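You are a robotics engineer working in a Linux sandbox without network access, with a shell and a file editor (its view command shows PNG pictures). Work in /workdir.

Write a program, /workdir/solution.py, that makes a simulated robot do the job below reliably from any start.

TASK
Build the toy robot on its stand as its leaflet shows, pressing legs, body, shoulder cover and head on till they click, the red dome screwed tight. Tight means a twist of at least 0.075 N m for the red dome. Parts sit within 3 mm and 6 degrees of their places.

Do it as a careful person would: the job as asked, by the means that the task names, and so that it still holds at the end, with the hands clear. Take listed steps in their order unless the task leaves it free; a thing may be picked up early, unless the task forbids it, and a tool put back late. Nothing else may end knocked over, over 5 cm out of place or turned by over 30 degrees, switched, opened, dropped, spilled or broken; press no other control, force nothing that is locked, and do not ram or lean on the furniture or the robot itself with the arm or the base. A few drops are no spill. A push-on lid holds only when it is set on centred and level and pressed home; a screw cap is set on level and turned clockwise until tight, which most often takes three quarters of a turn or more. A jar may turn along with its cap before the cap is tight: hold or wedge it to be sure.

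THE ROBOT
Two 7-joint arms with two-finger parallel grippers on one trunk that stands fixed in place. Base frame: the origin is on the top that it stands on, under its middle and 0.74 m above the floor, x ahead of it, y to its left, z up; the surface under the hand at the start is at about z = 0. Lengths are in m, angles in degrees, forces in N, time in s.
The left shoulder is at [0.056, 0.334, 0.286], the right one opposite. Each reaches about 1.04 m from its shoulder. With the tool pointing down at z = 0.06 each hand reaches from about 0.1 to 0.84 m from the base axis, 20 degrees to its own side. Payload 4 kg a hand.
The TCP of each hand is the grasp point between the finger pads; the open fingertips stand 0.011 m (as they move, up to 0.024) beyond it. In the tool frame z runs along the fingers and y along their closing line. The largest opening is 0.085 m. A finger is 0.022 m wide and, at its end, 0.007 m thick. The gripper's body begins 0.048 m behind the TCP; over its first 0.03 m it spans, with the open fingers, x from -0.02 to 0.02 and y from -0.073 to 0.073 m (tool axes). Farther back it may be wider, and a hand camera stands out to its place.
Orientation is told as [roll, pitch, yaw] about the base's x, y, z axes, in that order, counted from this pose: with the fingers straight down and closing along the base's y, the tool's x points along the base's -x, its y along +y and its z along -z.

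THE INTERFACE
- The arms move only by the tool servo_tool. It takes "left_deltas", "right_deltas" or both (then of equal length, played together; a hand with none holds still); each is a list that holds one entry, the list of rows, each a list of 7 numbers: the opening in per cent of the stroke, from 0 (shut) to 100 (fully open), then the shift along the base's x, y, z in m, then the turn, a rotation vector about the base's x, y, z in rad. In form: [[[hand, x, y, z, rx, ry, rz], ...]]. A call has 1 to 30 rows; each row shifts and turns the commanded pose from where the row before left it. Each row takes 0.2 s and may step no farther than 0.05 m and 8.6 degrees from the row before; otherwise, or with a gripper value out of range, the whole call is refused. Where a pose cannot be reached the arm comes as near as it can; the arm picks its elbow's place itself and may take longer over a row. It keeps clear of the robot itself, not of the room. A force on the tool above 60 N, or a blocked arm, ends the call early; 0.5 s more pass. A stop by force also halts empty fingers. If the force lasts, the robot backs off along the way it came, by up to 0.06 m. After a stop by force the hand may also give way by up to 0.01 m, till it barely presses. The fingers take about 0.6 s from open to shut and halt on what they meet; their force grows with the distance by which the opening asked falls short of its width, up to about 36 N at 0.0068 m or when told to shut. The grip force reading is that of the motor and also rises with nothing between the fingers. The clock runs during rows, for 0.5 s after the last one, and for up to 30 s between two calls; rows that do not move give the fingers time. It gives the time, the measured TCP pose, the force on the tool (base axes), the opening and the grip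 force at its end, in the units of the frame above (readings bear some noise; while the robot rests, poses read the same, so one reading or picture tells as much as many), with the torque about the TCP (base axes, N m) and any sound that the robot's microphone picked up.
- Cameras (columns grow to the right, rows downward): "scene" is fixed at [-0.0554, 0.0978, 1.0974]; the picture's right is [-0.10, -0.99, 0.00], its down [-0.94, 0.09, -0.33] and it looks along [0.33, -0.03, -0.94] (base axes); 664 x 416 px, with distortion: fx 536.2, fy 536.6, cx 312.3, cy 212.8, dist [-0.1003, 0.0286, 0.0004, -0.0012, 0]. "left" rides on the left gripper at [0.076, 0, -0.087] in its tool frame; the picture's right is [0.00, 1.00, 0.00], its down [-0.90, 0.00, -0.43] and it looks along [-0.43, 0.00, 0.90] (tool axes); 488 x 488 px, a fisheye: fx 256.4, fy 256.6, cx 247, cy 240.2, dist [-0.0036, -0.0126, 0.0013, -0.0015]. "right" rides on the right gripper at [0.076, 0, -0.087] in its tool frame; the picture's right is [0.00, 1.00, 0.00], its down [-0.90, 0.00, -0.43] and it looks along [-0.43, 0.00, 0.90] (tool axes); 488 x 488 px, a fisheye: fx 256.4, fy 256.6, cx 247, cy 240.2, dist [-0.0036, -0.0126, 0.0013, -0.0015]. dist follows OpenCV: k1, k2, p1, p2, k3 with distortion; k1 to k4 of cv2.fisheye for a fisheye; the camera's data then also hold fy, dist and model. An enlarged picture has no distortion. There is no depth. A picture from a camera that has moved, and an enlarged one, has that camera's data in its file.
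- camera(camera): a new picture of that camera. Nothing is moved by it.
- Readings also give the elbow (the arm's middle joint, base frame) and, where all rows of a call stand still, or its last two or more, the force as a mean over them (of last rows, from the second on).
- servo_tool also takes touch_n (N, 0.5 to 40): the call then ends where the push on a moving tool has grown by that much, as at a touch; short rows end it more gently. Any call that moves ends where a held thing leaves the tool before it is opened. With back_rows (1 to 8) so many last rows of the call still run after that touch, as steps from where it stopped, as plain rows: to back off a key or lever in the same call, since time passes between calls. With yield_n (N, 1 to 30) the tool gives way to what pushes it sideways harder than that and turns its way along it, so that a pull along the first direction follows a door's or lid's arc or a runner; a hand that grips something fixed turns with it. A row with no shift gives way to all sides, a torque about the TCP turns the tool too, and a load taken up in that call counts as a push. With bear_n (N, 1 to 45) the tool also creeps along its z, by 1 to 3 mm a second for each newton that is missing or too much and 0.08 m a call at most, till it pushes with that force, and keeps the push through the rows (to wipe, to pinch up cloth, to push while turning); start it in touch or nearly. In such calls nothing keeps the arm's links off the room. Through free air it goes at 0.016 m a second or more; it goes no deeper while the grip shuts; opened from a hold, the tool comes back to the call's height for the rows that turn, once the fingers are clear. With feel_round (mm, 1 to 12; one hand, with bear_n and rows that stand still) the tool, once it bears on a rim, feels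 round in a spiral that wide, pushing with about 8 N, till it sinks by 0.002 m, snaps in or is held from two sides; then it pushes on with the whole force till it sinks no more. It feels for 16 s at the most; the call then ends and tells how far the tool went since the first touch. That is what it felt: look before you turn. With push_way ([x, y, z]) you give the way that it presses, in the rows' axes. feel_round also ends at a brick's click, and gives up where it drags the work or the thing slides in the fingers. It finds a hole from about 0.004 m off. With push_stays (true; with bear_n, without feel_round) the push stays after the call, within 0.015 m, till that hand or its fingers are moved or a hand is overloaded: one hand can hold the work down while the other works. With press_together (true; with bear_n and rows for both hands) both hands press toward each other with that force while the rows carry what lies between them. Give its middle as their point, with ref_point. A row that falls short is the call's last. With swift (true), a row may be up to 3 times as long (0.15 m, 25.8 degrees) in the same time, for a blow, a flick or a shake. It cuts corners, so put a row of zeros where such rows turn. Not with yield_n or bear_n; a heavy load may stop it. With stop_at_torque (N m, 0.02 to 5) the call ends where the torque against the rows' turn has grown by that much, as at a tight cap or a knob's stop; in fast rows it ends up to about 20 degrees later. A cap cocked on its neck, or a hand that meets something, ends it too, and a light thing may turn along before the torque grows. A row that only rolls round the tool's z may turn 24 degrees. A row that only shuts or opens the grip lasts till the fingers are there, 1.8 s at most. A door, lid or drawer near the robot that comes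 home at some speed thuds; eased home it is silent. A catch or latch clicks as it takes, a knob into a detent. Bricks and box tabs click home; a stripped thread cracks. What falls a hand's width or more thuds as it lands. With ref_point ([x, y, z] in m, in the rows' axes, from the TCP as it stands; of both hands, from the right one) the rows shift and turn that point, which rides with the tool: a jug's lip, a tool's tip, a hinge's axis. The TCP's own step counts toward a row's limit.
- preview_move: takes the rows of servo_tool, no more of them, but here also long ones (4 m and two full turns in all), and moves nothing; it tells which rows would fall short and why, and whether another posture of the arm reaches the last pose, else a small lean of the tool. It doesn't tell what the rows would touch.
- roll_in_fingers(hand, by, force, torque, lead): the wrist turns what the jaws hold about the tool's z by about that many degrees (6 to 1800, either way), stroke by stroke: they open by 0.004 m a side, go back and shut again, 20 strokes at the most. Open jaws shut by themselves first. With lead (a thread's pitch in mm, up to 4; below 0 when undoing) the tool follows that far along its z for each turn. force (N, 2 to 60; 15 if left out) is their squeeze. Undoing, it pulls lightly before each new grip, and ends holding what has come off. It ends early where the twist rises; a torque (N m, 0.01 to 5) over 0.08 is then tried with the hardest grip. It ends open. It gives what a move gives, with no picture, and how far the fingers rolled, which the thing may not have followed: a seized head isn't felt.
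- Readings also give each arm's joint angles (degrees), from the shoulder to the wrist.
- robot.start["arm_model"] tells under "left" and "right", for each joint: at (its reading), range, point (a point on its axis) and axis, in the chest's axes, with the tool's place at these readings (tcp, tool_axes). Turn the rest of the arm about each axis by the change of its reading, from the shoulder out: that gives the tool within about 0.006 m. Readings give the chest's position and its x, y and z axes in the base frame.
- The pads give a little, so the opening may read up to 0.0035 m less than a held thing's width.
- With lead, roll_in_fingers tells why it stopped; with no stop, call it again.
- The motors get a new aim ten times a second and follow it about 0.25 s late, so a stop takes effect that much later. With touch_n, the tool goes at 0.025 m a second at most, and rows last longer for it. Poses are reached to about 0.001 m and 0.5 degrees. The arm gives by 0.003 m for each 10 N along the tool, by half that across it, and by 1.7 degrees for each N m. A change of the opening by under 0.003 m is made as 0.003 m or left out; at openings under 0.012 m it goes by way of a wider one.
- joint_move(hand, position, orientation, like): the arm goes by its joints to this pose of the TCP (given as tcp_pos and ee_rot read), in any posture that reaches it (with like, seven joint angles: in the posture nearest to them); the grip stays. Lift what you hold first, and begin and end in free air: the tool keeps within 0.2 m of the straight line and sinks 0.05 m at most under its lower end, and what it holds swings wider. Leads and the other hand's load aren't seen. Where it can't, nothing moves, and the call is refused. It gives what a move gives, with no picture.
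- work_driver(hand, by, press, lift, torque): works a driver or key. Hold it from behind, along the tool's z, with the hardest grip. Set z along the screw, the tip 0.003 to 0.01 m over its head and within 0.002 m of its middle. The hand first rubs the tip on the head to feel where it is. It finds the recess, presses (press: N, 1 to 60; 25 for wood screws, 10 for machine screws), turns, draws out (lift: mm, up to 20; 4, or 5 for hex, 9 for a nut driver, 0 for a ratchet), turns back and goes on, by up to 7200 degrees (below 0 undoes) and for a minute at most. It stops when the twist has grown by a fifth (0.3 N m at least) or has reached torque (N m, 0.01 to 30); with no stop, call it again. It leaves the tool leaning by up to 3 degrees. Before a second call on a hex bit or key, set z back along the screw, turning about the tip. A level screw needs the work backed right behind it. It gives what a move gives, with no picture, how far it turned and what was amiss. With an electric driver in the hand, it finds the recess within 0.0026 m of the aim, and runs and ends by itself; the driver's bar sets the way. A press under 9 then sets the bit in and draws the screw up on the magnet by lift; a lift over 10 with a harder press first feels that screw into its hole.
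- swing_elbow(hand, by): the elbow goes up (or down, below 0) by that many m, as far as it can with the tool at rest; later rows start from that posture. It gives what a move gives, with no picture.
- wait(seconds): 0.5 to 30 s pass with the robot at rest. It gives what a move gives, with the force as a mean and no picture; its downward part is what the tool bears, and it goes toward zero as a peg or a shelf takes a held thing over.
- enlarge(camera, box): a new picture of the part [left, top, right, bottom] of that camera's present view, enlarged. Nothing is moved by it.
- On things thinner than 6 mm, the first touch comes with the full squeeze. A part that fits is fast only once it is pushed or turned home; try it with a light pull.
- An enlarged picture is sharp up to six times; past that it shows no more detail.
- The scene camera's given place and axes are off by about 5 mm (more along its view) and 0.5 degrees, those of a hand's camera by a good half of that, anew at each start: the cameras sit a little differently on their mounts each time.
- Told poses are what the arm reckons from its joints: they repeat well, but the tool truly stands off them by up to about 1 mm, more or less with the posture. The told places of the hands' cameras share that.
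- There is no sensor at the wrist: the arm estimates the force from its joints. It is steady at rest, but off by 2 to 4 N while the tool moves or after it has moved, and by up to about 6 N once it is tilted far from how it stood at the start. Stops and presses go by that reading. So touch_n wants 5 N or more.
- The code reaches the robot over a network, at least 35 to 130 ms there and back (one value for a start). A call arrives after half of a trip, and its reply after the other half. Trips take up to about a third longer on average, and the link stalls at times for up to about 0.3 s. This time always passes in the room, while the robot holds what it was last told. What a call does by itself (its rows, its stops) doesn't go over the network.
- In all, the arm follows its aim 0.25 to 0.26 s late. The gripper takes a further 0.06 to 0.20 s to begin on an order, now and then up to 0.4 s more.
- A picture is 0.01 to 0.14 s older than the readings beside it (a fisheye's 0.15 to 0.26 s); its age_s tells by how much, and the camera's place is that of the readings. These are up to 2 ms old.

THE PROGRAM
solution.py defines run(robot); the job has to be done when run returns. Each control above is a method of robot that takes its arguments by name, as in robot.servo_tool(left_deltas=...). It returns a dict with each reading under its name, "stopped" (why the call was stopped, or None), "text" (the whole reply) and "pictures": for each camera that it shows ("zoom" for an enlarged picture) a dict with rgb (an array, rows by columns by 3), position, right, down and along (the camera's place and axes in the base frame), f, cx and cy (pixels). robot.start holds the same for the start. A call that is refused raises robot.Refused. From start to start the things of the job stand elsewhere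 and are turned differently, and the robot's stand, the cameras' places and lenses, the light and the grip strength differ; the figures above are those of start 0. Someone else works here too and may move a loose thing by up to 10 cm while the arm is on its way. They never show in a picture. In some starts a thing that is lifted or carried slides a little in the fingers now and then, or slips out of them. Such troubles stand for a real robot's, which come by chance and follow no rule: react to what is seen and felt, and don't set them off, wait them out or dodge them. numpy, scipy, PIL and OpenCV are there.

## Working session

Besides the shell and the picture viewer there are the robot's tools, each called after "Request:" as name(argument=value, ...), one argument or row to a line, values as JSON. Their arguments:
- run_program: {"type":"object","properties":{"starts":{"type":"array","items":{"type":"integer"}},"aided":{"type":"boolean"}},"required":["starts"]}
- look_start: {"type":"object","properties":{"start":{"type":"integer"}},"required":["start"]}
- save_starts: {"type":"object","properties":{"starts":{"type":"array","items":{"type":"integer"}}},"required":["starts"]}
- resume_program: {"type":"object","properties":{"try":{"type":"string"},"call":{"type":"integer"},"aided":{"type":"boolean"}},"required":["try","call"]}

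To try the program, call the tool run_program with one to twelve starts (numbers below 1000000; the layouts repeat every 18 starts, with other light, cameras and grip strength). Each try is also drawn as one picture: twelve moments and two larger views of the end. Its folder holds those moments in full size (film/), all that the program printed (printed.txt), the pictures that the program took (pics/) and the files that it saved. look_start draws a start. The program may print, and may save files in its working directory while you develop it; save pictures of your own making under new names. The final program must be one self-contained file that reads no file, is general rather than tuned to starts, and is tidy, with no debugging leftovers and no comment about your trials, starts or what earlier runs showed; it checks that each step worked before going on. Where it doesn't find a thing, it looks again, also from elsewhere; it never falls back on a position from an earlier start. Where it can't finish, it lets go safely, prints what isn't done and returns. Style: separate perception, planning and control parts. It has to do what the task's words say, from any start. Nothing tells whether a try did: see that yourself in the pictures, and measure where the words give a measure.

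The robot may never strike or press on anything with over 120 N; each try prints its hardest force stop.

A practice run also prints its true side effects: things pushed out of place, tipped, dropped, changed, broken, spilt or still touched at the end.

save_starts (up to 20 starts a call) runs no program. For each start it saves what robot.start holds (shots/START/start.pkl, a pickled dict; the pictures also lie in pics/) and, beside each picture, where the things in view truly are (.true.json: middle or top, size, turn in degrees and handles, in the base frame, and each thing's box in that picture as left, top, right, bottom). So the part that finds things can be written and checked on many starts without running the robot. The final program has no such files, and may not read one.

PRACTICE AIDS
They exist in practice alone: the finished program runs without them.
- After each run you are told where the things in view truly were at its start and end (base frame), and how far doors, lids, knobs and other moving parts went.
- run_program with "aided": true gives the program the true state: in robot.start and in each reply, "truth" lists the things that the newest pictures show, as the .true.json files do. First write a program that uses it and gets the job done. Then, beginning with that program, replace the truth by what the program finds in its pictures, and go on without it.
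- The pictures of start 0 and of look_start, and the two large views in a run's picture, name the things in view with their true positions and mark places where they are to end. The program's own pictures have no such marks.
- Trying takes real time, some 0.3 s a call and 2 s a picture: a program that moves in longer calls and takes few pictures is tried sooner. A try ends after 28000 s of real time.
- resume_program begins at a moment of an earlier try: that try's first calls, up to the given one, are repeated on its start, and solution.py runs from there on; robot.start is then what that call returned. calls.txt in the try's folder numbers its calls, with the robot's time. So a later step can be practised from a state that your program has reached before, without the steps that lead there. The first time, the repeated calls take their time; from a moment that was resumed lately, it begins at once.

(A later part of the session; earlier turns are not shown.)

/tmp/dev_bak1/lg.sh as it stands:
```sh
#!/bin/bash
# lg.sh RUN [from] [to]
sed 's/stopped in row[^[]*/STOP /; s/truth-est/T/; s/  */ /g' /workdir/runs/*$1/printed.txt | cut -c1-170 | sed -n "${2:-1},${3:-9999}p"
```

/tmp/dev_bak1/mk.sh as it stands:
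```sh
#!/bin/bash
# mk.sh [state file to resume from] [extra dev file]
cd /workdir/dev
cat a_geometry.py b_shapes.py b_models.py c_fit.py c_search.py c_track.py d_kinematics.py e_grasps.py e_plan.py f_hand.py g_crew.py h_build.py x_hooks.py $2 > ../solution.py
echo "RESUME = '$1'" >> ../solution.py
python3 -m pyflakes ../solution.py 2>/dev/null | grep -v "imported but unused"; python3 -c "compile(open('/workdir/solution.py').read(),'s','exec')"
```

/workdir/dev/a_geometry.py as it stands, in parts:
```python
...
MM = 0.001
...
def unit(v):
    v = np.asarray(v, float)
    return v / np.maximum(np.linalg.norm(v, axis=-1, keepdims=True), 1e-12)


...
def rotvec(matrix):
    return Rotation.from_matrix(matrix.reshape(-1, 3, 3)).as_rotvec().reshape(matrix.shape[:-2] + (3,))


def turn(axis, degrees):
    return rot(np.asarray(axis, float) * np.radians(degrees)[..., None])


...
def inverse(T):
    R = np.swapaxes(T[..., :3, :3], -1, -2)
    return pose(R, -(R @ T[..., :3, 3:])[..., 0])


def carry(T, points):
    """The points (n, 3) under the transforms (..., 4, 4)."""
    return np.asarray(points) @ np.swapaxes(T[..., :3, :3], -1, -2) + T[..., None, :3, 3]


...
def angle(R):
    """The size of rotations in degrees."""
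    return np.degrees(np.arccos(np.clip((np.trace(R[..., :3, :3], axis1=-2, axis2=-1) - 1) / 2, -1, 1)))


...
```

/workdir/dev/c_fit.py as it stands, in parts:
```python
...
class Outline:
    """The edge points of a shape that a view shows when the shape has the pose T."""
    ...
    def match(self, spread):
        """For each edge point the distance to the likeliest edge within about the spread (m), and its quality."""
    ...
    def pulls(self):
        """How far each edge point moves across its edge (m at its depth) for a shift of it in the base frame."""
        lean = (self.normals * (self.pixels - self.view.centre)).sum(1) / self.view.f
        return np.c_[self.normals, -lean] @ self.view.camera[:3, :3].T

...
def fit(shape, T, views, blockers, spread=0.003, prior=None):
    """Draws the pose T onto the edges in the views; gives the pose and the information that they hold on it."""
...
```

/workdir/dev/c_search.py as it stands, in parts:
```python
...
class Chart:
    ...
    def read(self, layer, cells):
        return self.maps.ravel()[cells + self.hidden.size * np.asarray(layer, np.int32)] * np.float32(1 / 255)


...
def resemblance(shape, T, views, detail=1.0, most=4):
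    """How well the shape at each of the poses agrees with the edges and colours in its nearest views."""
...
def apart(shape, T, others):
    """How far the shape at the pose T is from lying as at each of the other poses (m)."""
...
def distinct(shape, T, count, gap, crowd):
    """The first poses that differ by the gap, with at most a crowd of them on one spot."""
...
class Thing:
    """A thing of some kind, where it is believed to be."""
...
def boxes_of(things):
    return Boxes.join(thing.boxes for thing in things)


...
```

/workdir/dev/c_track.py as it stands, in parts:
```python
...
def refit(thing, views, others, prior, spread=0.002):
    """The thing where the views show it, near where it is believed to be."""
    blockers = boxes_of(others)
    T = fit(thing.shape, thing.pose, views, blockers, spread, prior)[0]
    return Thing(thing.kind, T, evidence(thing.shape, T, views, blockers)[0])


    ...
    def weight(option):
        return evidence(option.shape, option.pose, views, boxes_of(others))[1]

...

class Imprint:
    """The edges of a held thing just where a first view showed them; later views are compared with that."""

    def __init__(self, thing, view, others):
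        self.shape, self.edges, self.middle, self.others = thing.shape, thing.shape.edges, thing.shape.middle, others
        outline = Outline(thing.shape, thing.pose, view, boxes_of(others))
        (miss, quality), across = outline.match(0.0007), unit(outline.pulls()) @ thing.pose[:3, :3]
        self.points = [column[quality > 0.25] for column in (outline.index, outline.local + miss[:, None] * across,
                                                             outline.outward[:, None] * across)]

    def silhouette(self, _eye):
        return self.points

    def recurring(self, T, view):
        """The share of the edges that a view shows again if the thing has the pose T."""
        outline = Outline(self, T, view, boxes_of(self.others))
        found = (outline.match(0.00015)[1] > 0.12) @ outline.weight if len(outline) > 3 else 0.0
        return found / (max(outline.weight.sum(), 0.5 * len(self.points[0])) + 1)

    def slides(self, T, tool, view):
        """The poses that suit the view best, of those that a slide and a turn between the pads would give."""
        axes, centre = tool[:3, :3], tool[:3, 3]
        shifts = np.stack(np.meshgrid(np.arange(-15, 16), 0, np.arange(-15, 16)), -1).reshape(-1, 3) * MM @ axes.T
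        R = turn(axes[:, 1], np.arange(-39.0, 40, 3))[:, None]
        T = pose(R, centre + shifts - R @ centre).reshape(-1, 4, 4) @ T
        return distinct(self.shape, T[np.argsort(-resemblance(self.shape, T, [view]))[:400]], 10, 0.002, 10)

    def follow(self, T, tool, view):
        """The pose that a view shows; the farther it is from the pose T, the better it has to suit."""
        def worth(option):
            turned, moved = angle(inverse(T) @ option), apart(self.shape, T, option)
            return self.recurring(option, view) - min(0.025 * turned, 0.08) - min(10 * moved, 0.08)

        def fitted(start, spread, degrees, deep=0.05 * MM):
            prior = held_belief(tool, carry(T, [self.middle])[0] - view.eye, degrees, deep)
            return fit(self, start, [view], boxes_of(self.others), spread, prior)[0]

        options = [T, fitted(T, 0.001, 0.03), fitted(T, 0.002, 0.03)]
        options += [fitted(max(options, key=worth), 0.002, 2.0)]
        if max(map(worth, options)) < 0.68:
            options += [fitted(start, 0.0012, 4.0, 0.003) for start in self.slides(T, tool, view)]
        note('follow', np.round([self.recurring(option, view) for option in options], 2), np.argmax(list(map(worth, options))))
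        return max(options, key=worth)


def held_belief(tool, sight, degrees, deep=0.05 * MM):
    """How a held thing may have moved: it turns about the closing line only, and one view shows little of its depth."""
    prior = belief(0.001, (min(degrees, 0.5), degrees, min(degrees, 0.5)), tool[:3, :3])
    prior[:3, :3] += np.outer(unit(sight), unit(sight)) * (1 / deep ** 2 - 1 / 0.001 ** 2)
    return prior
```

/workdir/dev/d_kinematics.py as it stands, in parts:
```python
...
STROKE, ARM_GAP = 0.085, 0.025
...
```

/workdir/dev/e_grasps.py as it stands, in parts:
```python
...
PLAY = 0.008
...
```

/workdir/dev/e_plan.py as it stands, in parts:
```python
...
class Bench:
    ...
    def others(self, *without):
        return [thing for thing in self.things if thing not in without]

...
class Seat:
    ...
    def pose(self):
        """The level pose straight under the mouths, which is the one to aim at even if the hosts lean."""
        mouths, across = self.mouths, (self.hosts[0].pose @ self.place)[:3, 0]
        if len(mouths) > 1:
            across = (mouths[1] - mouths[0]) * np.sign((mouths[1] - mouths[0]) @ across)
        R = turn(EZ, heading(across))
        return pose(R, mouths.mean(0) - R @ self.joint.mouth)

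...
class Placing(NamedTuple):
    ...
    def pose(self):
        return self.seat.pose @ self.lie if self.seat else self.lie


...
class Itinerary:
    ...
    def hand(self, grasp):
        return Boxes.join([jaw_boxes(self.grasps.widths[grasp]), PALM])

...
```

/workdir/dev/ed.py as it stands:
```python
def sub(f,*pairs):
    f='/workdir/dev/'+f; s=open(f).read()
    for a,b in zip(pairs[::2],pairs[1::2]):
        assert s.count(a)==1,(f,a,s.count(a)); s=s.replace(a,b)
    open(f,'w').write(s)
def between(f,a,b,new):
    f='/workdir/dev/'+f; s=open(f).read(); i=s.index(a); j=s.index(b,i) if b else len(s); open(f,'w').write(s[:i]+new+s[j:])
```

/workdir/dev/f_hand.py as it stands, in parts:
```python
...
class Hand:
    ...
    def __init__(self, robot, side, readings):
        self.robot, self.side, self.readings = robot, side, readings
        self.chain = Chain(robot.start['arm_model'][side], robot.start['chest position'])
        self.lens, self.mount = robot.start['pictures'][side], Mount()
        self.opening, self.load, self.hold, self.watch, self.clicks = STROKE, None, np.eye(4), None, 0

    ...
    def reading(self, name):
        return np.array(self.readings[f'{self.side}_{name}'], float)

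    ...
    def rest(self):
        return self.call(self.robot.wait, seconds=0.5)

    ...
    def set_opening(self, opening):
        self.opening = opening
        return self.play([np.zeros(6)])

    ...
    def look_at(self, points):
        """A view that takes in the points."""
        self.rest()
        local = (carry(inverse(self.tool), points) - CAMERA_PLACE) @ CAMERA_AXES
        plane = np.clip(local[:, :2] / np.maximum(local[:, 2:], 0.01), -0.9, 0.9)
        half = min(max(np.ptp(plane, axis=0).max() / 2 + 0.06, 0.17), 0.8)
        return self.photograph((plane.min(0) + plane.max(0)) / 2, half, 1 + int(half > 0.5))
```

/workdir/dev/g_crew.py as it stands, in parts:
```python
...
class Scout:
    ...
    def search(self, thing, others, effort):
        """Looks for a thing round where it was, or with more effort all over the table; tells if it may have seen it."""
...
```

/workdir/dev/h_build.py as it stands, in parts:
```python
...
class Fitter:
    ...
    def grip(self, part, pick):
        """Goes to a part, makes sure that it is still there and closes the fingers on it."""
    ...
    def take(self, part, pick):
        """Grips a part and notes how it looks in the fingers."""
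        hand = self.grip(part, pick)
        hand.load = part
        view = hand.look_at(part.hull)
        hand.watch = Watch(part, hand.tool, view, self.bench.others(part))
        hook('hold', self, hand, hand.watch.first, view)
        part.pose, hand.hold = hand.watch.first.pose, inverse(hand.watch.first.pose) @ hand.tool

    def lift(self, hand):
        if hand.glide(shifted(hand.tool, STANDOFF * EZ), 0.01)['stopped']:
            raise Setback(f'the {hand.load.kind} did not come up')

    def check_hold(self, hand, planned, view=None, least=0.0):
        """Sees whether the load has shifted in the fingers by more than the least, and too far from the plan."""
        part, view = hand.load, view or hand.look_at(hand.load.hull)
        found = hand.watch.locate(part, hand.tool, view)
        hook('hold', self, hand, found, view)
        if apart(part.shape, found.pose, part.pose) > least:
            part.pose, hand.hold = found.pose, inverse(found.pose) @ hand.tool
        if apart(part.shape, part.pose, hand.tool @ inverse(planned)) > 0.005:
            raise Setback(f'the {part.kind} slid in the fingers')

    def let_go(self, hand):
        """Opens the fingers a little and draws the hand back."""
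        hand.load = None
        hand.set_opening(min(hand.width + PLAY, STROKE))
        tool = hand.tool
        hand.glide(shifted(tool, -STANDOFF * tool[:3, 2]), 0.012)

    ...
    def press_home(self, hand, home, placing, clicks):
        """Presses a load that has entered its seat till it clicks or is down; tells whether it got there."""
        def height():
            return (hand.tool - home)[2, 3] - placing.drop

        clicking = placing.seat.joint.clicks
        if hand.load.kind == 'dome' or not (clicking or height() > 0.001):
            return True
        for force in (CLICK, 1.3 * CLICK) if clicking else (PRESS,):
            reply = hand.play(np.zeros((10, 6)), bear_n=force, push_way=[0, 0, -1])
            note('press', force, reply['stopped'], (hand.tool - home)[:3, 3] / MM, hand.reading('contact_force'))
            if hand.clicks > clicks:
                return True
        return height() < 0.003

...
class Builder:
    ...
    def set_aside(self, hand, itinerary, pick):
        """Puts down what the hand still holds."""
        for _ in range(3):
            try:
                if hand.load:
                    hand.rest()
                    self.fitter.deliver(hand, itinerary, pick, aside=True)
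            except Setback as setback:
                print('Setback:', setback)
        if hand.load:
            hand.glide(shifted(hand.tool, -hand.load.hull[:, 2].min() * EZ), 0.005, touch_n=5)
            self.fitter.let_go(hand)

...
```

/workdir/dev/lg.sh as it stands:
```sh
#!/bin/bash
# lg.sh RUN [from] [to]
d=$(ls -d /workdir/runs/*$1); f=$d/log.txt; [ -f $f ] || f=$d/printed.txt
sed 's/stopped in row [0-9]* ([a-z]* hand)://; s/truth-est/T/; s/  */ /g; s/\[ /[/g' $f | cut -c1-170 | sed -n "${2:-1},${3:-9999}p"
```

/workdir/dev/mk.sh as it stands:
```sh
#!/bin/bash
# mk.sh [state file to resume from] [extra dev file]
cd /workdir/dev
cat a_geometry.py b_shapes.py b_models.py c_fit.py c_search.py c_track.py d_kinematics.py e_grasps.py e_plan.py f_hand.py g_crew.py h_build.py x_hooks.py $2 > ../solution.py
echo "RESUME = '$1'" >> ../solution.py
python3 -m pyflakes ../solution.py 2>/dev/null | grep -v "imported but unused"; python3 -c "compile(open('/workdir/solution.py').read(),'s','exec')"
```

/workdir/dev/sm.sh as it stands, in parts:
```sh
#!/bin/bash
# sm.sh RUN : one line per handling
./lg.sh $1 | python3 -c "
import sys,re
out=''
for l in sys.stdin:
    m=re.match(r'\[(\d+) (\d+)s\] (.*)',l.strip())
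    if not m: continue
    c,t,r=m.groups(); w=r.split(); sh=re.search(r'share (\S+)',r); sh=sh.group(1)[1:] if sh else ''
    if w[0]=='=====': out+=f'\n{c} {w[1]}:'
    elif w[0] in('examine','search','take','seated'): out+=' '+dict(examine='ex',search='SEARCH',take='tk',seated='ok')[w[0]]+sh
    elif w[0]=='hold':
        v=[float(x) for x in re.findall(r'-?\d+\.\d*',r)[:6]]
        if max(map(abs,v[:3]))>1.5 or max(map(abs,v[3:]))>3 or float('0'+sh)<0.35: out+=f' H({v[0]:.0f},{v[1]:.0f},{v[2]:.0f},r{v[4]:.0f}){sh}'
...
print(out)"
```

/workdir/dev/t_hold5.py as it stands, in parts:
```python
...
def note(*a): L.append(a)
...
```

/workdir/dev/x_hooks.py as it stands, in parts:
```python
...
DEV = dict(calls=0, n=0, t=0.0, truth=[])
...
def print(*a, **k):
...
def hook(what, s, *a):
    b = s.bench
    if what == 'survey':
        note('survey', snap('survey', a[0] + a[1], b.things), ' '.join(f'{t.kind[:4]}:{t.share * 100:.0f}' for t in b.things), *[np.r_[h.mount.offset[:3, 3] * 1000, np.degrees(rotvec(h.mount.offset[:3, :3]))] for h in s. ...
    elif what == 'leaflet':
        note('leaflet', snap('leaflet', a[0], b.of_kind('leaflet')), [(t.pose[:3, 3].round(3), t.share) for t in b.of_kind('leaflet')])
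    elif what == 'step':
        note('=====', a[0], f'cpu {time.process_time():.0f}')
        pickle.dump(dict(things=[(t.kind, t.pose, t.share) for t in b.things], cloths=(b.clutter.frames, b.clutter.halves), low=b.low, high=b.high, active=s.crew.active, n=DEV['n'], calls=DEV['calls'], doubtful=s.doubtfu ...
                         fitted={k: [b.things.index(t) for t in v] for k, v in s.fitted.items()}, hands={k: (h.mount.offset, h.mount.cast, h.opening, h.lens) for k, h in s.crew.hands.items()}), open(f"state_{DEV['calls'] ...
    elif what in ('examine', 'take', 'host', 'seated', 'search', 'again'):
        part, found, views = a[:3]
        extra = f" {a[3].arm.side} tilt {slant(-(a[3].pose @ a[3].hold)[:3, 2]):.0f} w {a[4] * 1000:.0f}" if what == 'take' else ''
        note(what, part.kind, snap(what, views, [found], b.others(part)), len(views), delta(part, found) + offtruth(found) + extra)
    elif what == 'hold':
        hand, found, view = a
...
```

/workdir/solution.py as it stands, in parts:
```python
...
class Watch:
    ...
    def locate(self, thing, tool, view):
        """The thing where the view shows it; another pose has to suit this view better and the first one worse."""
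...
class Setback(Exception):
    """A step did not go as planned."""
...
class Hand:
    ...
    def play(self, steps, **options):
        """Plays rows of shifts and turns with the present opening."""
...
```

```bash
cd /workdir/dev; cat > /tmp/e1.py <<'EOF'
exec(open('ed.py').read())
between('h_build.py', "        hand = self.grip(part, pick)\n        hand.load = part\n", "    def lift(self", '''        hand, others = self.grip(part, pick), self.bench.others(part)
        hand.load = part
        view = hand.look_at(part.hull)
        found = refit(part, [view], others, held_belief(hand.tool, part.middle - view.eye, 0.03), 0.0012)
        hook('hold', self, hand, found, view)
        part.pose, hand.hold = found.pose, inverse(found.pose) @ hand.tool
        hand.imprint = Imprint(part, view, others)

''')
sub('h_build.py', """        found = hand.watch.locate(part, hand.tool, view)
        hook('hold', self, hand, found, view)
        if apart(part.shape, found.pose, part.pose) > least:
            part.pose, hand.hold = found.pose, inverse(found.pose) @ hand.tool
""", """        found = hand.imprint.follow(part.pose, hand.tool, view)
        hook('hold', self, hand, found, view)
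        if apart(part.shape, found.pose, part.pose) > least:
            part.pose, hand.hold = found.pose, inverse(found.pose) @ hand.tool
        fuller = Imprint(found, view, self.bench.others(part))
        if found.share > 0.75 and len(fuller) > 1.3 * len(hand.imprint):
            hand.imprint = fuller
""")
sub('f_hand.py', 'self.hold, self.watch, self.clicks', 'self.hold, self.imprint, self.clicks')
between('c_track.py', "class Imprint:", "def held_belief", '''class Imprint:
    """The edges of a held thing just where one view showed them; later views are compared with that."""

    def __init__(self, thing, view, others):
        self.kind, self.shape, self.others = thing.kind, thing.shape, others
        self.edges, self.middle = thing.shape.edges, thing.shape.middle
        outline = Outline(thing.shape, thing.pose, view, boxes_of(others))
        (miss, quality), across = outline.match(0.0007), unit(outline.pulls()) @ thing.pose[:3, :3]
        columns = outline.index, outline.local + miss[:, None] * across, outline.outward[:, None] * across
        self.points = [column[quality > 0.25] for column in columns]

    def __len__(self):
        return len(self.points[0])

    def silhouette(self, _eye):
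        return self.points

    def recurring(self, T, view):
        """The thing at the pose T, with the share of the edges that a view shows again there."""
        outline = Outline(self, T, view, boxes_of(self.others))
        found = (outline.match(0.00015)[1] > 0.12) @ outline.weight if len(outline) > 3 else 0.0
        return Thing(self.kind, T, found / (max(outline.weight.sum(), 0.5 * len(self)) + 1))

    def slides(self, T, tool, view):
        """The poses that suit the view best, of those that a slide and a turn between the pads would give."""
        axes, centre = tool[:3, :3], tool[:3, 3]
        shifts = np.stack(np.meshgrid(np.arange(-15, 16), 0, np.arange(-15, 16)), -1).reshape(-1, 3) * MM @ axes.T
        R = turn(axes[:, 1], np.arange(-39.0, 40, 3))[:, None]
        T = pose(R, centre + shifts - R @ centre).reshape(-1, 4, 4) @ T
        return distinct(self.shape, T[np.argsort(-resemblance(self.shape, T, [view]))[:400]], 10, 0.002, 10)

    def follow(self, T, tool, view):
        """The thing as a view shows it; the farther that is from the pose T, the better it has to suit."""
        def worth(option):
            turned, moved = angle(inverse(T) @ option.pose), apart(self.shape, T, option.pose)
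            return option.share - min(0.025 * turned, 0.08) - min(10 * moved, 0.08)

        def fitted(start, spread, degrees, deep=0.05 * MM):
            prior = held_belief(tool, carry(T, [self.middle])[0] - view.eye, degrees, deep)
            return self.recurring(fit(self, start, [view], boxes_of(self.others), spread, prior)[0], view)

        near = max(self.recurring(T, view), fitted(T, 0.001, 0.03), fitted(T, 0.002, 0.03), key=worth)
        near = max(near, fitted(near.pose, 0.002, 2.0), key=worth)
        far = [fitted(start, 0.0012, 4.0, 0.003) for start in self.slides(T, tool, view)] if worth(near) < 0.68 else []
        note('follow', len(self), round(near.share, 2), np.round([option.share for option in far], 2))
        return max([near, *(option for option in far if option.share > 0.72)], key=worth)


''')
sub('h_build.py', """            if hand.clicks > clicks:
                return True
""", """            hand.rest(); note('rested', (hand.tool - home)[:3, 3] / MM, hand.reading('contact_force'), hand.reading('wrist_torque'))
            if hand.clicks > clicks:
                return True
""")
sub('h_build.py', """        hand.set_opening(min(hand.width + PLAY, STROKE))
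        tool = hand.tool
""", """        before = hand.tool; note('letting', hand.reading('contact_force'), hand.reading('wrist_torque'))
        hand.set_opening(min(hand.width + PLAY, STROKE))
        tool = hand.tool; note('let', (tool - before)[:3, 3] / MM, np.degrees(rotvec(tool[:3, :3] @ before[:3, :3].T)), hand.reading('contact_force'))
""")
EOF
python3 /tmp/e1.py; ./mk.sh /workdir/runs/$(ls /workdir/runs | grep 031_start3$)/state_470.pkl; ls /workdir/runs | tail -8
```

```text
029_start26
030_start26
031_start26
031_start29
031_start3
031_start30
031_start32
031_start35
```

```bash
cd /workdir/dev; cat > /tmp/e1.py <<'EOF'
exec(open('ed.py').read())
sub('x_hooks.py', "        note('=====', a[0]", "        DEV['steps'] = DEV.get('steps', 0) + 1\n        if DEV['steps'] > STEPS: raise Setback('enough')\n        note('=====', a[0]")
sub('mk.sh', '''echo "RESUME = '$1'" >> ../solution.py''', '''echo "RESUME = '$1'; STEPS = ${STEPS:-999}" >> ../solution.py''')
EOF
python3 /tmp/e1.py; STEPS=1 ./mk.sh /workdir/runs/031_start3/state_470.pkl; tail -1 ../solution.py
```

```text
RESUME = '/workdir/runs/031_start3/state_470.pkl'; STEPS = 1
```

Request:
resume_program(
  try="031_start3",
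  call=470,
  aided=true,
)

```text
start 3: the program ran to its end; ended at 763 s after 66 calls; force stops 0; side effects: none; picture: runs/032_start3/film.png
truly, at the start (base frame, m): robot stand middle [0.231, 0.547, 0.009], turned -19.0 degrees; robot foot middle [0.246, 0.667, 0.021], turned 4.0 degrees; robot foot middle [0.195, 0.811, 0.018], turned -66.0 degrees; robot hip block middle [0.406, 0.668, 0.023], turned 75.0 degrees; green battery middle [0.464, 0.838, 0.025], turned -10.0 degrees; green battery middle [0.187, 0.742, 0.025], turned -101.0 degrees; robot chest panel middle [0.166, 0.887, 0.009], turned 28.0 degrees; robot arm middle [0.343, 0.258, 0.02], turned 99.0 degrees; robot arm middle [0.435, 0.434, 0.017], turned -126.0 degrees; robot collar middle [0.465, 0.178, 0.005], turned -98.0 degrees; robot antenna middle [0.41, 0.375, 0.037], turned -90.0 degrees; robot antenna middle [0.375, 0.305, 0.037], turned -90.0 degrees; robot leg middle [0.301, 0.797, 0.02], turned 23.0 degrees; robot leg middle [0.367, 0.753, 0.02], turned 53.0 degrees; robot body middle [0.459, 0.932, 0.033], turned 41.0 degrees; robot shoulder cover middle [0.246, 0.413, 0.03], turned -136.0 degrees
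truly, at the end (base frame, m): robot stand middle [0.231, 0.547, 0.009], turned -19.0 degrees; robot foot middle [0.207, 0.555, 0.024], turned -18.0 degrees; robot foot middle [0.254, 0.538, 0.024], turned -19.0 degrees; robot hip block middle [0.46, 0.625, 0.03], turned -133.0 degrees; green battery middle [0.464, 0.838, 0.025], turned -10.0 degrees; green battery middle [0.187, 0.742, 0.025], turned -101.0 degrees; robot chest panel middle [0.166, 0.887, 0.009], turned 28.0 degrees; robot arm middle [0.343, 0.258, 0.02], turned 99.0 degrees; robot arm middle [0.435, 0.434, 0.017], turned -126.0 degrees; robot collar middle [0.465, 0.178, 0.005], turned -98.0 degrees; robot antenna middle [0.41, 0.375, 0.037], turned -90.0 degrees; robot antenna middle [0.375, 0.305, 0.037], turned -90.0 degrees; robot leg middle [0.257, 0.546, 0.056], turned 72.0 degrees; robot leg middle [0.21, 0.562, 0.056], turned -18.0 degrees; robot body middle [0.431, 0.652, 0.031], turned -133.0 degrees; robot shoulder cover middle [0.246, 0.413, 0.03], turned -136.0 degrees
Given up: enough
Not done: battery, panel, cover, arm, collar, head, dome, antenna
END cpu 8 foot(-0,-0,0 t0 y1) foot(-0,-1,0 t0 y0) leg(-0,-0,0 t0 y1) leg(0,-1,0 t0 y1) hip(191,140,-60 t84 y-24) body(155,159,-98 t84 y-24) battery(108,336,-120 t0) battery(-88,155,-120 t0) panel(-172,327,-120 t90 y-43) cover(58,-130,-147 t0 y-27) arm(145,-245,-97 t92 y28) arm(174,-48,-100 t95 y-17) collar(341,-281,-176 t0) antenna(204,-112,-203 t0) antenna(193,-190,-203 t0)
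```

```bash
cd /workdir/dev; ./lg.sh 032_start3; cat /workdir/runs/032_start3/calls.txt | tail -22 | cut -c1-200
```

```text
[470 0s] ===== body cpu 1
[478 680s] examine body 50 2 [-0.1 -0.25 -0.69] [0.14 -0.16 -0.02] share 0.64 T [-1.14 -0.77 0.37] tilt 90 yaw 41.0
[491 702s] take body 51 3 [-1.28 -0.74 0.55] [-0.11 0.07 0.1 ] share 0.75 T [0.14 -0.03 -0.17] tilt 90 yaw 41.0 left tilt 48 w 20
[496 709s] gripped 0.02 0.02 [-0.14 -0.34 -0.94] [-0.08 -0.25 -0.07]
[498 710s] hold body 52 [0. 0.1 -0.04] [0.01 0. -0. ] share 0.70 T [0.21 -0.08 -0.18] tilt 90 yaw 41.0
[503 721s] placing hip [234.14 554.65 94.89] drop 0 tilt 90
[505 722s] follow 166 0.98 []
[505 722s] hold body 53 [-1.42 0.17 -0.46] [-0.47 -2.98 -0.6 ] share 0.98 T [-0.15 -2.31 -0.77] tilt 1 yaw -22.0
[513 729s] host hip 54 2 [-1.12 1.87 -0.85] [0.61 0.22 -0.22] share 0.66 T [-0.04 -2.43 -0.04] tilt 0 yaw -19.0
[516 732s] follow 166 0.97 []
[516 732s] hold body 55 [0.35 -0.07 0.17] [-0. -0. -0.] share 0.97 T [0.33 -2.69 -0.59] tilt 1 yaw -19.0
[516 732s] host hip 56 3 [0. -0.09 -0.04] [0.19 -0.02 -0.01] share 0.63 T [-0.04 -2.34 0. ] tilt 0 yaw -19.0
[520 738s] probe [-0. -0.] [-0.29 0.09 1.35] entry 10.0 shown 0.69
[521 741s] SOUND snap
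[521 741s] press 30.0 None [-0.29 0.09 -1.95] [1.4 1.9 28.9]
[522 742s] rested [-0.09 -0.11 -1.95] [1.7 1.6 28.8] [-0.28 -0.16 -0.01]
[522 742s] letting [1.7 1.6 28.8] [-0.28 -0.16 -0.01]
[523 744s] let [-0.7 0.2 0.5] [0. 0. 0.] [5.5 -1.1 1. ]
[534 754s] seated body 57 3 [1.01 -2.38 -3.25] [3.81 -2.48 -0.08] share 0.03 T [197.9 100.99 -94.75] tilt 84 yaw -133.0
[534 754s] Given up: enough
[534 754s] Not done: battery, panel, cover, arm, collar, head, dome, antenna
[536 763s] END cpu 8 foot(-0,-0,0 t0 y1) foot(-0,-1,0 t0 y0) leg(-0,-0,0 t0 y1) leg(0,-1,0 t0 y1) hip(191,140,-60 t84 y-24) body(155,159,-98 t84 y-24) battery(108,336,-12
515 731.7 s wait
516 731.8 s enlarge
517 732.8 s servo_tool
518 733.5 s servo_tool
519 734.7 s servo_tool
520 738.4 s servo_tool
521 741.0 s servo_tool
522 742.0 s wait
523 744.5 s servo_tool
524 746.2 s servo_tool
525 747.2 s servo_tool
526 748.3 s wait
527 748.4 s enlarge
528 749.5 s servo_tool
529 750.8 s servo_tool
530 751.9 s wait
531 751.9 s enlarge
532 753.1 s servo_tool
533 754.2 s wait
534 754.2 s enlarge
535 763.1 s joint_move
536 763.2 s camera
```

```bash
cd /workdir/dev; cat > /tmp/e1.py <<'EOF'
exec(open('ed.py').read())
sub('h_build.py', "hand.rest(); note('rested'", "hand.play(np.zeros((2, 6))); note('rested'")
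EOF
python3 /tmp/e1.py; STEPS=1 ./mk.sh /workdir/runs/031_start3/state_470.pkl; tail -1 ../solution.py
```

```text
RESUME = '/workdir/runs/031_start3/state_470.pkl'; STEPS = 1
```

Request:
resume_program(
  try="031_start3",
  call=470,
  aided=true,
)

```text
start 3: the program ran to its end; ended at 763 s after 66 calls; force stops 0; side effects: none; picture: runs/033_start3/film.png
truly, at the start (base frame, m): robot stand middle [0.231, 0.547, 0.009], turned -19.0 degrees; robot foot middle [0.246, 0.667, 0.021], turned 4.0 degrees; robot foot middle [0.195, 0.811, 0.018], turned -66.0 degrees; robot hip block middle [0.406, 0.668, 0.023], turned 75.0 degrees; green battery middle [0.464, 0.838, 0.025], turned -10.0 degrees; green battery middle [0.187, 0.742, 0.025], turned -101.0 degrees; robot chest panel middle [0.166, 0.887, 0.009], turned 28.0 degrees; robot arm middle [0.343, 0.258, 0.02], turned 99.0 degrees; robot arm middle [0.435, 0.434, 0.017], turned -126.0 degrees; robot collar middle [0.465, 0.178, 0.005], turned -98.0 degrees; robot antenna middle [0.41, 0.375, 0.037], turned -90.0 degrees; robot antenna middle [0.375, 0.305, 0.037], turned -90.0 degrees; robot leg middle [0.301, 0.797, 0.02], turned 23.0 degrees; robot leg middle [0.367, 0.753, 0.02], turned 53.0 degrees; robot body middle [0.459, 0.932, 0.033], turned 41.0 degrees; robot shoulder cover middle [0.246, 0.413, 0.03], turned -136.0 degrees
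truly, at the end (base frame, m): robot stand middle [0.231, 0.547, 0.009], turned -19.0 degrees; robot foot middle [0.205, 0.555, 0.026], turned -19.0 degrees; robot foot middle [0.254, 0.538, 0.024], turned -19.0 degrees; robot hip block middle [0.221, 0.561, 0.095], turned -10.0 degrees; green battery middle [0.464, 0.838, 0.025], turned -10.0 degrees; green battery middle [0.187, 0.742, 0.025], turned -101.0 degrees; robot chest panel middle [0.166, 0.887, 0.009], turned 28.0 degrees; robot arm middle [0.343, 0.258, 0.02], turned 99.0 degrees; robot arm middle [0.435, 0.434, 0.017], turned -126.0 degrees; robot collar middle [0.465, 0.178, 0.005], turned -98.0 degrees; robot antenna middle [0.41, 0.375, 0.037], turned -90.0 degrees; robot antenna middle [0.375, 0.305, 0.037], turned -90.0 degrees; robot leg middle [0.257, 0.546, 0.056], turned 72.0 degrees; robot leg middle [0.203, 0.564, 0.058], turned -18.0 degrees; robot body middle [0.214, 0.56, 0.134], turned -10.0 degrees; robot shoulder cover middle [0.246, 0.413, 0.03], turned -136.0 degrees
Given up: enough
Not done: battery, panel, cover, arm, collar, head, dome, antenna
END cpu 8 foot(-2,-1,2 t10 y0) foot(-0,-1,0 t0 y0) leg(-0,-0,0 t0 y1) leg(-7,-1,2 t10 y1) hip(-14,2,5 t10 y9) body(-20,2,5 t10 y9) battery(108,336,-120 t0) battery(-88,155,-120 t0) panel(-172,327,-120 t90 y-43) cover(58,-130,-147 t0 y-27) arm(145,-245,-97 t92 y28) arm(174,-48,-100 t95 y-17) collar(341,-281,-176 t0) antenna(204,-112,-203 t0) antenna(193,-190,-203 t0)
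```

```bash
cd /workdir/dev; ./lg.sh 033_start3 | tail -12
```

```text
[516 732s] hold body 55 [0. -0. -0.] [0. 0. 0.] share 0.96 T [0.96 -3.26 -0.32] tilt 1 yaw -19.0
[516 732s] host hip 56 3 [-0.02 -0.08 -0.04] [0.2 -0.01 -0.02] share 0.62 T [0.26 -2.13 -0.07] tilt 0 yaw -19.0
[520 739s] probe [-0. -0.] [-0.84 0.08 0.65] entry 10.0 shown 0.68
[521 741s] SOUND snap
[521 741s] press 30.0 None [-1.14 0.28 -2.05] [2.5 1.5 27.6]
[522 742s] rested [-1.04 0.18 -2.05] [2.8 1.3 27.5] [-0.35 -0.26 0.07]
[522 742s] letting [2.8 1.3 27.5] [-0.35 -0.26 0.07]
[523 744s] let [-0.1 -0.2 0.9] [-0.07 0.07 0. ] [4.9 -1.9 1.4]
[534 754s] seated body 57 3 [-9.03 6.01 4.64] [0.47 -7.7 1.01] share 0.22 T [-8.75 0.81 0.29] tilt 10 yaw -10.0
[534 754s] Given up: enough
[534 754s] Not done: battery, panel, cover, arm, collar, head, dome, antenna
[536 763s] END cpu 8 foot(-2,-1,2 t10 y0) foot(-0,-1,0 t0 y0) leg(-0,-0,0 t0 y1) leg(-7,-1,2 t10 y1) hip(-14,2,5 t10 y9) body(-20,2,5 t10 y9) battery(108,336,-120 t0) bat
```

```bash
cd /workdir/dev; cat > /tmp/e1.py <<'EOF'
exec(open('ed.py').read())
sub('h_build.py', "hand.play(np.zeros((2, 6))); note('rested', (hand.tool - home)[:3, 3] / MM, hand.reading('contact_force'), hand.reading('wrist_torque'))", 
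"""for _ in range(3):
                hand.play([[0, 0, 0.0005, 0, 0, 0], np.zeros(6), np.zeros(6)]); note('rested', (hand.tool - home)[:3, 3] / MM, hand.reading('contact_force'), hand.reading('wrist_torque'))""")
EOF
python3 /tmp/e1.py; STEPS=1 ./mk.sh /workdir/runs/031_start3/state_470.pkl; tail -1 ../solution.py
```

```text
RESUME = '/workdir/runs/031_start3/state_470.pkl'; STEPS = 1
```

Request:
resume_program(
  try="031_start3",
  call=470,
  aided=true,
)

```text
start 3: the program ran to its end; ended at 769 s after 71 calls; force stops 0; side effects: none; picture: runs/034_start3/film.png
truly, at the start (base frame, m): robot stand middle [0.231, 0.547, 0.009], turned -19.0 degrees; robot foot middle [0.246, 0.667, 0.021], turned 4.0 degrees; robot foot middle [0.195, 0.811, 0.018], turned -66.0 degrees; robot hip block middle [0.406, 0.668, 0.023], turned 75.0 degrees; green battery middle [0.464, 0.838, 0.025], turned -10.0 degrees; green battery middle [0.187, 0.742, 0.025], turned -101.0 degrees; robot chest panel middle [0.166, 0.887, 0.009], turned 28.0 degrees; robot arm middle [0.343, 0.258, 0.02], turned 99.0 degrees; robot arm middle [0.435, 0.434, 0.017], turned -126.0 degrees; robot collar middle [0.465, 0.178, 0.005], turned -98.0 degrees; robot antenna middle [0.41, 0.375, 0.037], turned -90.0 degrees; robot antenna middle [0.375, 0.305, 0.037], turned -90.0 degrees; robot leg middle [0.301, 0.797, 0.02], turned 23.0 degrees; robot leg middle [0.367, 0.753, 0.02], turned 53.0 degrees; robot body middle [0.459, 0.932, 0.033], turned 41.0 degrees; robot shoulder cover middle [0.246, 0.413, 0.03], turned -136.0 degrees
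truly, at the end (base frame, m): robot stand middle [0.231, 0.547, 0.009], turned -19.0 degrees; robot foot middle [0.207, 0.555, 0.024], turned -19.0 degrees; robot foot middle [0.255, 0.538, 0.024], turned -19.0 degrees; robot hip block middle [0.234, 0.553, 0.09], turned -19.0 degrees; green battery middle [0.464, 0.838, 0.025], turned -10.0 degrees; green battery middle [0.187, 0.742, 0.025], turned -101.0 degrees; robot chest panel middle [0.166, 0.887, 0.009], turned 28.0 degrees; robot arm middle [0.343, 0.258, 0.02], turned 99.0 degrees; robot arm middle [0.435, 0.434, 0.017], turned -126.0 degrees; robot collar middle [0.465, 0.178, 0.005], turned -98.0 degrees; robot antenna middle [0.41, 0.375, 0.037], turned -90.0 degrees; robot antenna middle [0.375, 0.305, 0.037], turned -90.0 degrees; robot leg middle [0.257, 0.546, 0.056], turned 72.0 degrees; robot leg middle [0.21, 0.562, 0.056], turned -18.0 degrees; robot body middle [0.233, 0.55, 0.13], turned -19.0 degrees; robot shoulder cover middle [0.246, 0.413, 0.03], turned -136.0 degrees
Given up: enough
Not done: battery, panel, cover, arm, collar, head, dome, antenna
END cpu 8 foot(-0,-0,0 t0 y0) foot(1,-1,0 t0 y0) leg(-0,-0,0 t0 y1) leg(0,-1,0 t0 y1) hip(1,-1,-0 t0 y0) body(1,-2,1 t0 y0) battery(108,336,-120 t0) battery(-88,155,-120 t0) panel(-172,327,-120 t90 y-43) cover(58,-130,-147 t0 y-27) arm(145,-245,-97 t92 y28) arm(174,-48,-100 t95 y-17) collar(341,-281,-176 t0) antenna(204,-112,-203 t0) antenna(193,-190,-203 t0)
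```

```bash
cd /workdir/dev; ./lg.sh 034_start3 | tail -14
```

```text
[520 740s] press 30.0 None [0.06 0.07 -2.18] [-0.5 -0.5 28.6]
[521 742s] rested [0.26 -0.13 -2.28] [0. -0.8 28.4] [-0.78 -0.87 0.38]
[522 743s] rested [0.26 -0.23 -2.18] [1.2 -1.4 26.1] [-0.78 -0.88 0.38]
[523 744s] rested [0.26 -0.33 -2.18] [1.2 -1.5 26. ] [-0.78 -0.88 0.39]
[524 746s] press 39.0 None [-0.64 -0.33 -3.08] [1.6 2.4 37.4]
[525 748s] rested [-0.44 -0.63 -2.98] [0.9 2.3 35. ] [-0.92 -0.99 -0.1 ]
[526 749s] rested [-0.44 -0.63 -2.98] [0.8 2.2 35. ] [-0.92 -0.99 -0.09]
[527 750s] rested [-0.54 -0.73 -2.88] [2.1 1.7 32.4] [-0.9 -0.99 -0.08]
[527 750s] letting [2.1 1.7 32.4] [-0.9 -0.99 -0.08]
[528 751s] let [0. -0.1 -5.4] [0.52 1.09 0.31] [-1. 1.9 22.2]
[539 760s] seated body 57 3 [1.09 0.01 1.45] [-0.16 -0.03 0.17] share 0.78 T [-0.09 -3.11 -0.39] tilt 0 yaw -19.0
[539 760s] Given up: enough
[539 760s] Not done: battery, panel, cover, arm, collar, head, dome, antenna
[541 769s] END cpu 8 foot(-0,-0,0 t0 y0) foot(1,-1,0 t0 y0) leg(-0,-0,0 t0 y1) leg(0,-1,0 t0 y1) hip(1,-1,-0 t0 y0) body(1,-2,1 t0 y0) battery(108,336,-120 t0) battery(-8
```

```bash
cd /workdir/dev; ./lg.sh 034_start3 | head -20; grep -c snap /workdir/runs/034_start3/log.txt
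```

```text
[470 0s] ===== body cpu 0
[478 679s] examine body 50 2 [-0.1 -0.16 -0.72] [0.19 -0.16 -0.02] share 0.63 T [-1.14 -0.86 0.41] tilt 90 yaw 41.0
[491 702s] take body 51 3 [-1.42 -0.9 0.66] [-0.19 0.1 0.11] share 0.74 T [0.28 0.03 -0.26] tilt 90 yaw 41.0 left tilt 48 w 20
[496 709s] gripped 0.02 0.02 [-0.63 -0.71 -0.55] [0.1 -0.02 -0.13]
[498 710s] hold body 52 [0.13 0.52 0.05] [-0. -0. 0.01] share 0.73 T [0.43 -0.31 -0.31] tilt 90 yaw 41.0
[502 720s] placing hip [234.14 554.65 94.89] drop 0 tilt 90
[504 721s] follow 164 0.78 []
[504 721s] hold body 53 [0.4 -0.43 0.01] [-0.02 0.86 0.21] share 0.78 T [-0.84 -1.25 -0.28] tilt 0 yaw -18.0
[512 728s] host hip 54 2 [-1.25 1.57 -0.86] [0.43 0.39 -0.32] share 0.67 T [0.09 -2.13 -0.02] tilt 0 yaw -19.0
[515 731s] follow 164 0.9 []
[515 731s] hold body 55 [-0.08 0.19 -0.06] [-0. -0. 0.] share 0.90 T [-0.63 -0.94 -0.09] tilt 0 yaw -20.0
[515 731s] host hip 56 3 [0.02 -0.11 -0.08] [0.28 -0.14 0.05] share 0.63 T [0.07 -2.02 0.06] tilt 0 yaw -19.0
[519 738s] probe [-0. -0.] [0.26 -0.23 1.02] entry 10.0 shown 0.70
[520 740s] press 30.0 None [0.06 0.07 -2.18] [-0.5 -0.5 28.6]
[521 742s] rested [0.26 -0.13 -2.28] [0. -0.8 28.4] [-0.78 -0.87 0.38]
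[522 743s] rested [0.26 -0.23 -2.18] [1.2 -1.4 26.1] [-0.78 -0.88 0.38]
[523 744s] rested [0.26 -0.33 -2.18] [1.2 -1.5 26. ] [-0.78 -0.88 0.39]
[524 746s] press 39.0 None [-0.64 -0.33 -3.08] [1.6 2.4 37.4]
[525 748s] rested [-0.44 -0.63 -2.98] [0.9 2.3 35. ] [-0.92 -0.99 -0.1 ]
[526 749s] rested [-0.44 -0.63 -2.98] [0.8 2.2 35. ] [-0.92 -0.99 -0.09]
0
```

```bash
cd /workdir/runs; grep -B3 -A2 "press 39" */log.txt | cut -c1-150 | head -80; echo; grep -h "SOUND" */log.txt | sed 's/.*SOUND//' | sort | uniq -c
```

```text
034_start3/log.txt-[521 742s] rested [ 0.26 -0.13 -2.28] [ 0.  -0.8 28.4] [-0.78 -0.87  0.38]
034_start3/log.txt-[522 743s] rested [ 0.26 -0.23 -2.18] [ 1.2 -1.4 26.1] [-0.78 -0.88  0.38]
034_start3/log.txt-[523 744s] rested [ 0.26 -0.33 -2.18] [ 1.2 -1.5 26. ] [-0.78 -0.88  0.39]
034_start3/log.txt:[524 746s] press 39.0 None [-0.64 -0.33 -3.08] [ 1.6  2.4 37.4]
034_start3/log.txt-[525 748s] rested [-0.44 -0.63 -2.98] [ 0.9  2.3 35. ] [-0.92 -0.99 -0.1 ]
034_start3/log.txt-[526 749s] rested [-0.44 -0.63 -2.98] [ 0.8  2.2 35. ] [-0.92 -0.99 -0.09]

     54  snap
      9  thud
      1  thud, thud
```

```bash
cd /workdir/dev; for r in 031_start26 031_start29 031_start30 031_start32 031_start35 031_start3; do ./sm.sh $r | grep -E '\.\.' | grep -E '[.|]{2,}|\.p*\.' | cut -c1-220; done
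```

```text
1140 arm: ex.06 SEARCH.59 ex.61 tk.61 >body....|..|.p ok.63
192 foot: ex.77 tk.71 >stand.. ok.67
263 leg: ex.68 tk.67 >foot.. snapp ok.73
1162 arm: ex.61 tk.57 >body.. ok.58
1276 arm: ex.66 tk.63 >post H(-1,-0,-1,r-4).54.....p
1380 arm: ex.61 tk.58 >body.. ok.59
1716 antenna: ex.64 tk.65 >head.. ok.55
131 foot: ex.68 tk.69 >stand H(-0,2,-0,r-0).64.. ok.70
365 leg: ex.63 tk.72 >foot.. snapp ok.72
967 cover: ex.73 tk.63 >body........... snapp ok.62
1708 head: ex.67 tk.65 >cover.. snapp ok.72
1923 antenna: ex.66 tk.64 >head.. ok.61
677 panel: ex.74 tk.70 >body....p thud ok.13 !Setback: the panel does not sit in its place
346 leg: ex.74 tk.67 !REFUSED >foot H(-0,0,-0,r4).68............................... !Setback: the leg is stuck
1260 panel: ex.78 tk.73 >body.. ok.77
2144 arm: ex.62 tk.66 >post...
470 body: ex.65 tk.72 >hip.. snapp ok.03
```

```bash
cd /workdir/runs; cat 031*/log.txt 02[5-9]*/log.txt | grep " host .* share" | python3 -c "
import sys,re,collections,numpy as np
d=collections.defaultdict(list)
for l in sys.stdin:
    k=re.search(r'host ([a-z ]+) \d',l).group(1); v=[float(x) for x in re.findall(r'-?\d+\.\d*',l.split('[',2)[2])[:7]]
    d[k].append((v[6],np.linalg.norm(v[:3]),np.linalg.norm(v[3:6])))
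for k,a in d.items():
    a=np.array(a); print(k,len(a),np.sort(a[:,0])[:8],np.median(a[:,0]),'move',np.sort(a[:,1])[-4:].round(1),'turn',np.sort(a[:,2])[-4:].round(1))
"
```

```text
stand 65 [0.04 0.39 0.41 0.44 0.46 0.5  0.51 0.52] 0.59 move [1.5 1.6 1.8 4.3] turn [0.8 0.9 1.  2.6]
foot 96 [0.51 0.52 0.52 0.52 0.53 0.54 0.54 0.55] 0.64 move [2.2 2.3 2.4 2.4] turn [2.3 2.4 2.5 3.3]
leg 48 [0.36 0.39 0.4  0.4  0.4  0.4  0.41 0.42] 0.61 move [2.2 2.3 2.3 2.5] turn [1.  1.1 1.2 1.5]
hip 27 [0.19 0.36 0.4  0.41 0.42 0.43 0.43 0.54] 0.67 move [1.7 1.7 2.1 2.3] turn [0.8 1.3 2.2 3.1]
body 203 [0.03 0.03 0.07 0.08 0.09 0.1  0.2  0.21] 0.55 move [2.6 2.7 4.3 4.6] turn [2.4 2.6 3.1 3.5]
post board 37 [0.32 0.36 0.41 0.41 0.42 0.42 0.43 0.43] 0.48 move [2.1 3.8 4.3 5. ] turn [0.5 0.5 0.5 0.9]
cover 32 [0.06 0.4  0.43 0.46 0.5  0.51 0.54 0.54] 0.57 move [1.5 1.7 1.8 2.1] turn [0.8 1.1 2.1 2.8]
head 37 [0.62 0.62 0.63 0.66 0.67 0.67 0.67 0.68] 0.7 move [1.2 1.6 2.  2.2] turn [2.1 2.4 2.8 2.9]
slot board 8 [0.25 0.26 0.26 0.28 0.28 0.29 0.41 0.42] 0.28 move [0.4 0.8 1.1 2.1] turn [0.1 0.4 0.4 0.7]
```

```bash
cd /workdir/dev; grep -n "class Thing" -A32 c_search.py; grep -n "def apart" -A6 *.py | head -12; grep -n "def ramp" -A4 a_geometry.py;  grep -n "def slant" -A4 a_geometry.py; sed -n 140,176p d_kinematics.py
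```

```text
230:class Thing:
231-    """A thing of some kind, where it is believed to be."""
232-
233-    def __init__(self, kind, T, share=1.0):
234-        self.kind, self.shape, self.pose, self.share = kind, SHAPES[kind], T, share
235-
236-    @property
237-    def boxes(self):
238-        return self.shape.boxes.at(self.pose)
239-
240-    @property
241-    def middle(self):
242-        return carry(self.pose, [self.shape.middle])[0]
243-
244-    @property
245-    def hull(self):
246-        return carry(self.pose, self.shape.hull)
247-
248-    def become(self, found):
249-        self.pose, self.share = found.pose, found.share
250-
251-
252-def boxes_of(things):
253-    return Boxes.join(thing.boxes for thing in things)
254-
255-
256-def lattice(low, high, pitch):
257-    """Points on the table between two corners."""
258-    x, y = np.meshgrid(np.arange(low[0], high[0], pitch), np.arange(low[1], high[1], pitch))
259-    return np.stack([x, y, 0 * x], -1)
260-
261-
262-def top_heights(points, fixed):
c_search.py:177:def apart(shape, T, others):
c_search.py-178-    """How far the shape at the pose T is from lying as at each of the other poses (m)."""
c_search.py-179-    probes = np.array([shape.low, shape.high, (shape.low[0], shape.high[1], shape.high[2])])
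c_search.py-180-    if not shape.turns:
c_search.py-181-        probes = probes * EZ
c_search.py-182-    mine = carry(T @ shape.likenesses(360), probes)
c_search.py-183-    return np.linalg.norm(carry(others, probes)[..., None, :, :] - mine, axis=-1).max(-1).min(-1)
71:def slant(direction):
72-    """The angle of unit vectors from straight up in degrees."""
73-    return np.degrees(np.arccos(np.clip(direction[..., 2], -1, 1)))
74-
75-
        way = [q]
        for goal in goals:
            step, reached = self.solve(goal, way[-1][None], 3)
            if not reached[0] or self.slack(step[0]) < min(2.5, self.slack(q) - 0.2):
                return None
            way.append(step[0])
        return np.array(way)

    def spheres(self, points):
        return np.concatenate([points[:, a, None] + np.linspace(0, 1, count)[:, None]
                               * (points[:, b] - points[:, a])[:, None] for a, b, count, _ in self.LINKS], 1)

    def boxes(self, q):
        """The arm in this posture as an obstacle for the other arm, with the gap that the robot keeps between them."""
        points, _, tool = self.forward(q[None])
        links = [rod(points[0, a], points[0, b], 0.047 + ARM_GAP) for a, b, _, _ in self.LINKS]
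        return Boxes.join(links + [rod(self.shoulder * (1 - EZ), self.shoulder, 0.047 + ARM_GAP),
                                   hand_boxes(STROKE).grown(ARM_GAP).at(tool[0])])

    def room(self, q, obstacles, hand=None):
        """For postures (n, 7): the least gap of the arm from the obstacles, and that of the hand if it is given."""
        points, _, tools = self.forward(q)
        spheres = self.spheres(points)
        tall = obstacles[obstacles.highest() > min(spheres[..., 2].min(initial=1.0) - 0.1, 0.5)]
        gaps = (tall.distances(spheres).min(-1) - self.radii).min(-1) - 0.005
        gaps = np.minimum(gaps, (self.column.distances(spheres[:, 10:])[..., 0] - self.radii[10:]).min(-1) - 0.01)
        wrist = carry(tools, [(0, 0, -0.04), (0, 0, -0.11), (0.07, 0, -0.1), (0.05, 0, -0.15), (0, 0, -0.18)])
        fold = np.linalg.norm(wrist[:, :, None] - spheres[:, None, :9], axis=-1).min((1, 2)) - 0.115
        gaps = np.minimum(gaps, fold)
        if hand is not None:
            gaps = np.minimum(gaps, hand.at(tools).gap(Boxes.join([obstacles, self.column.grown(0.01)]), 0.04))
        return gaps


class Router:
    """Finds ways in joint space on which the arm, the hand and its load keep clear."""
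```

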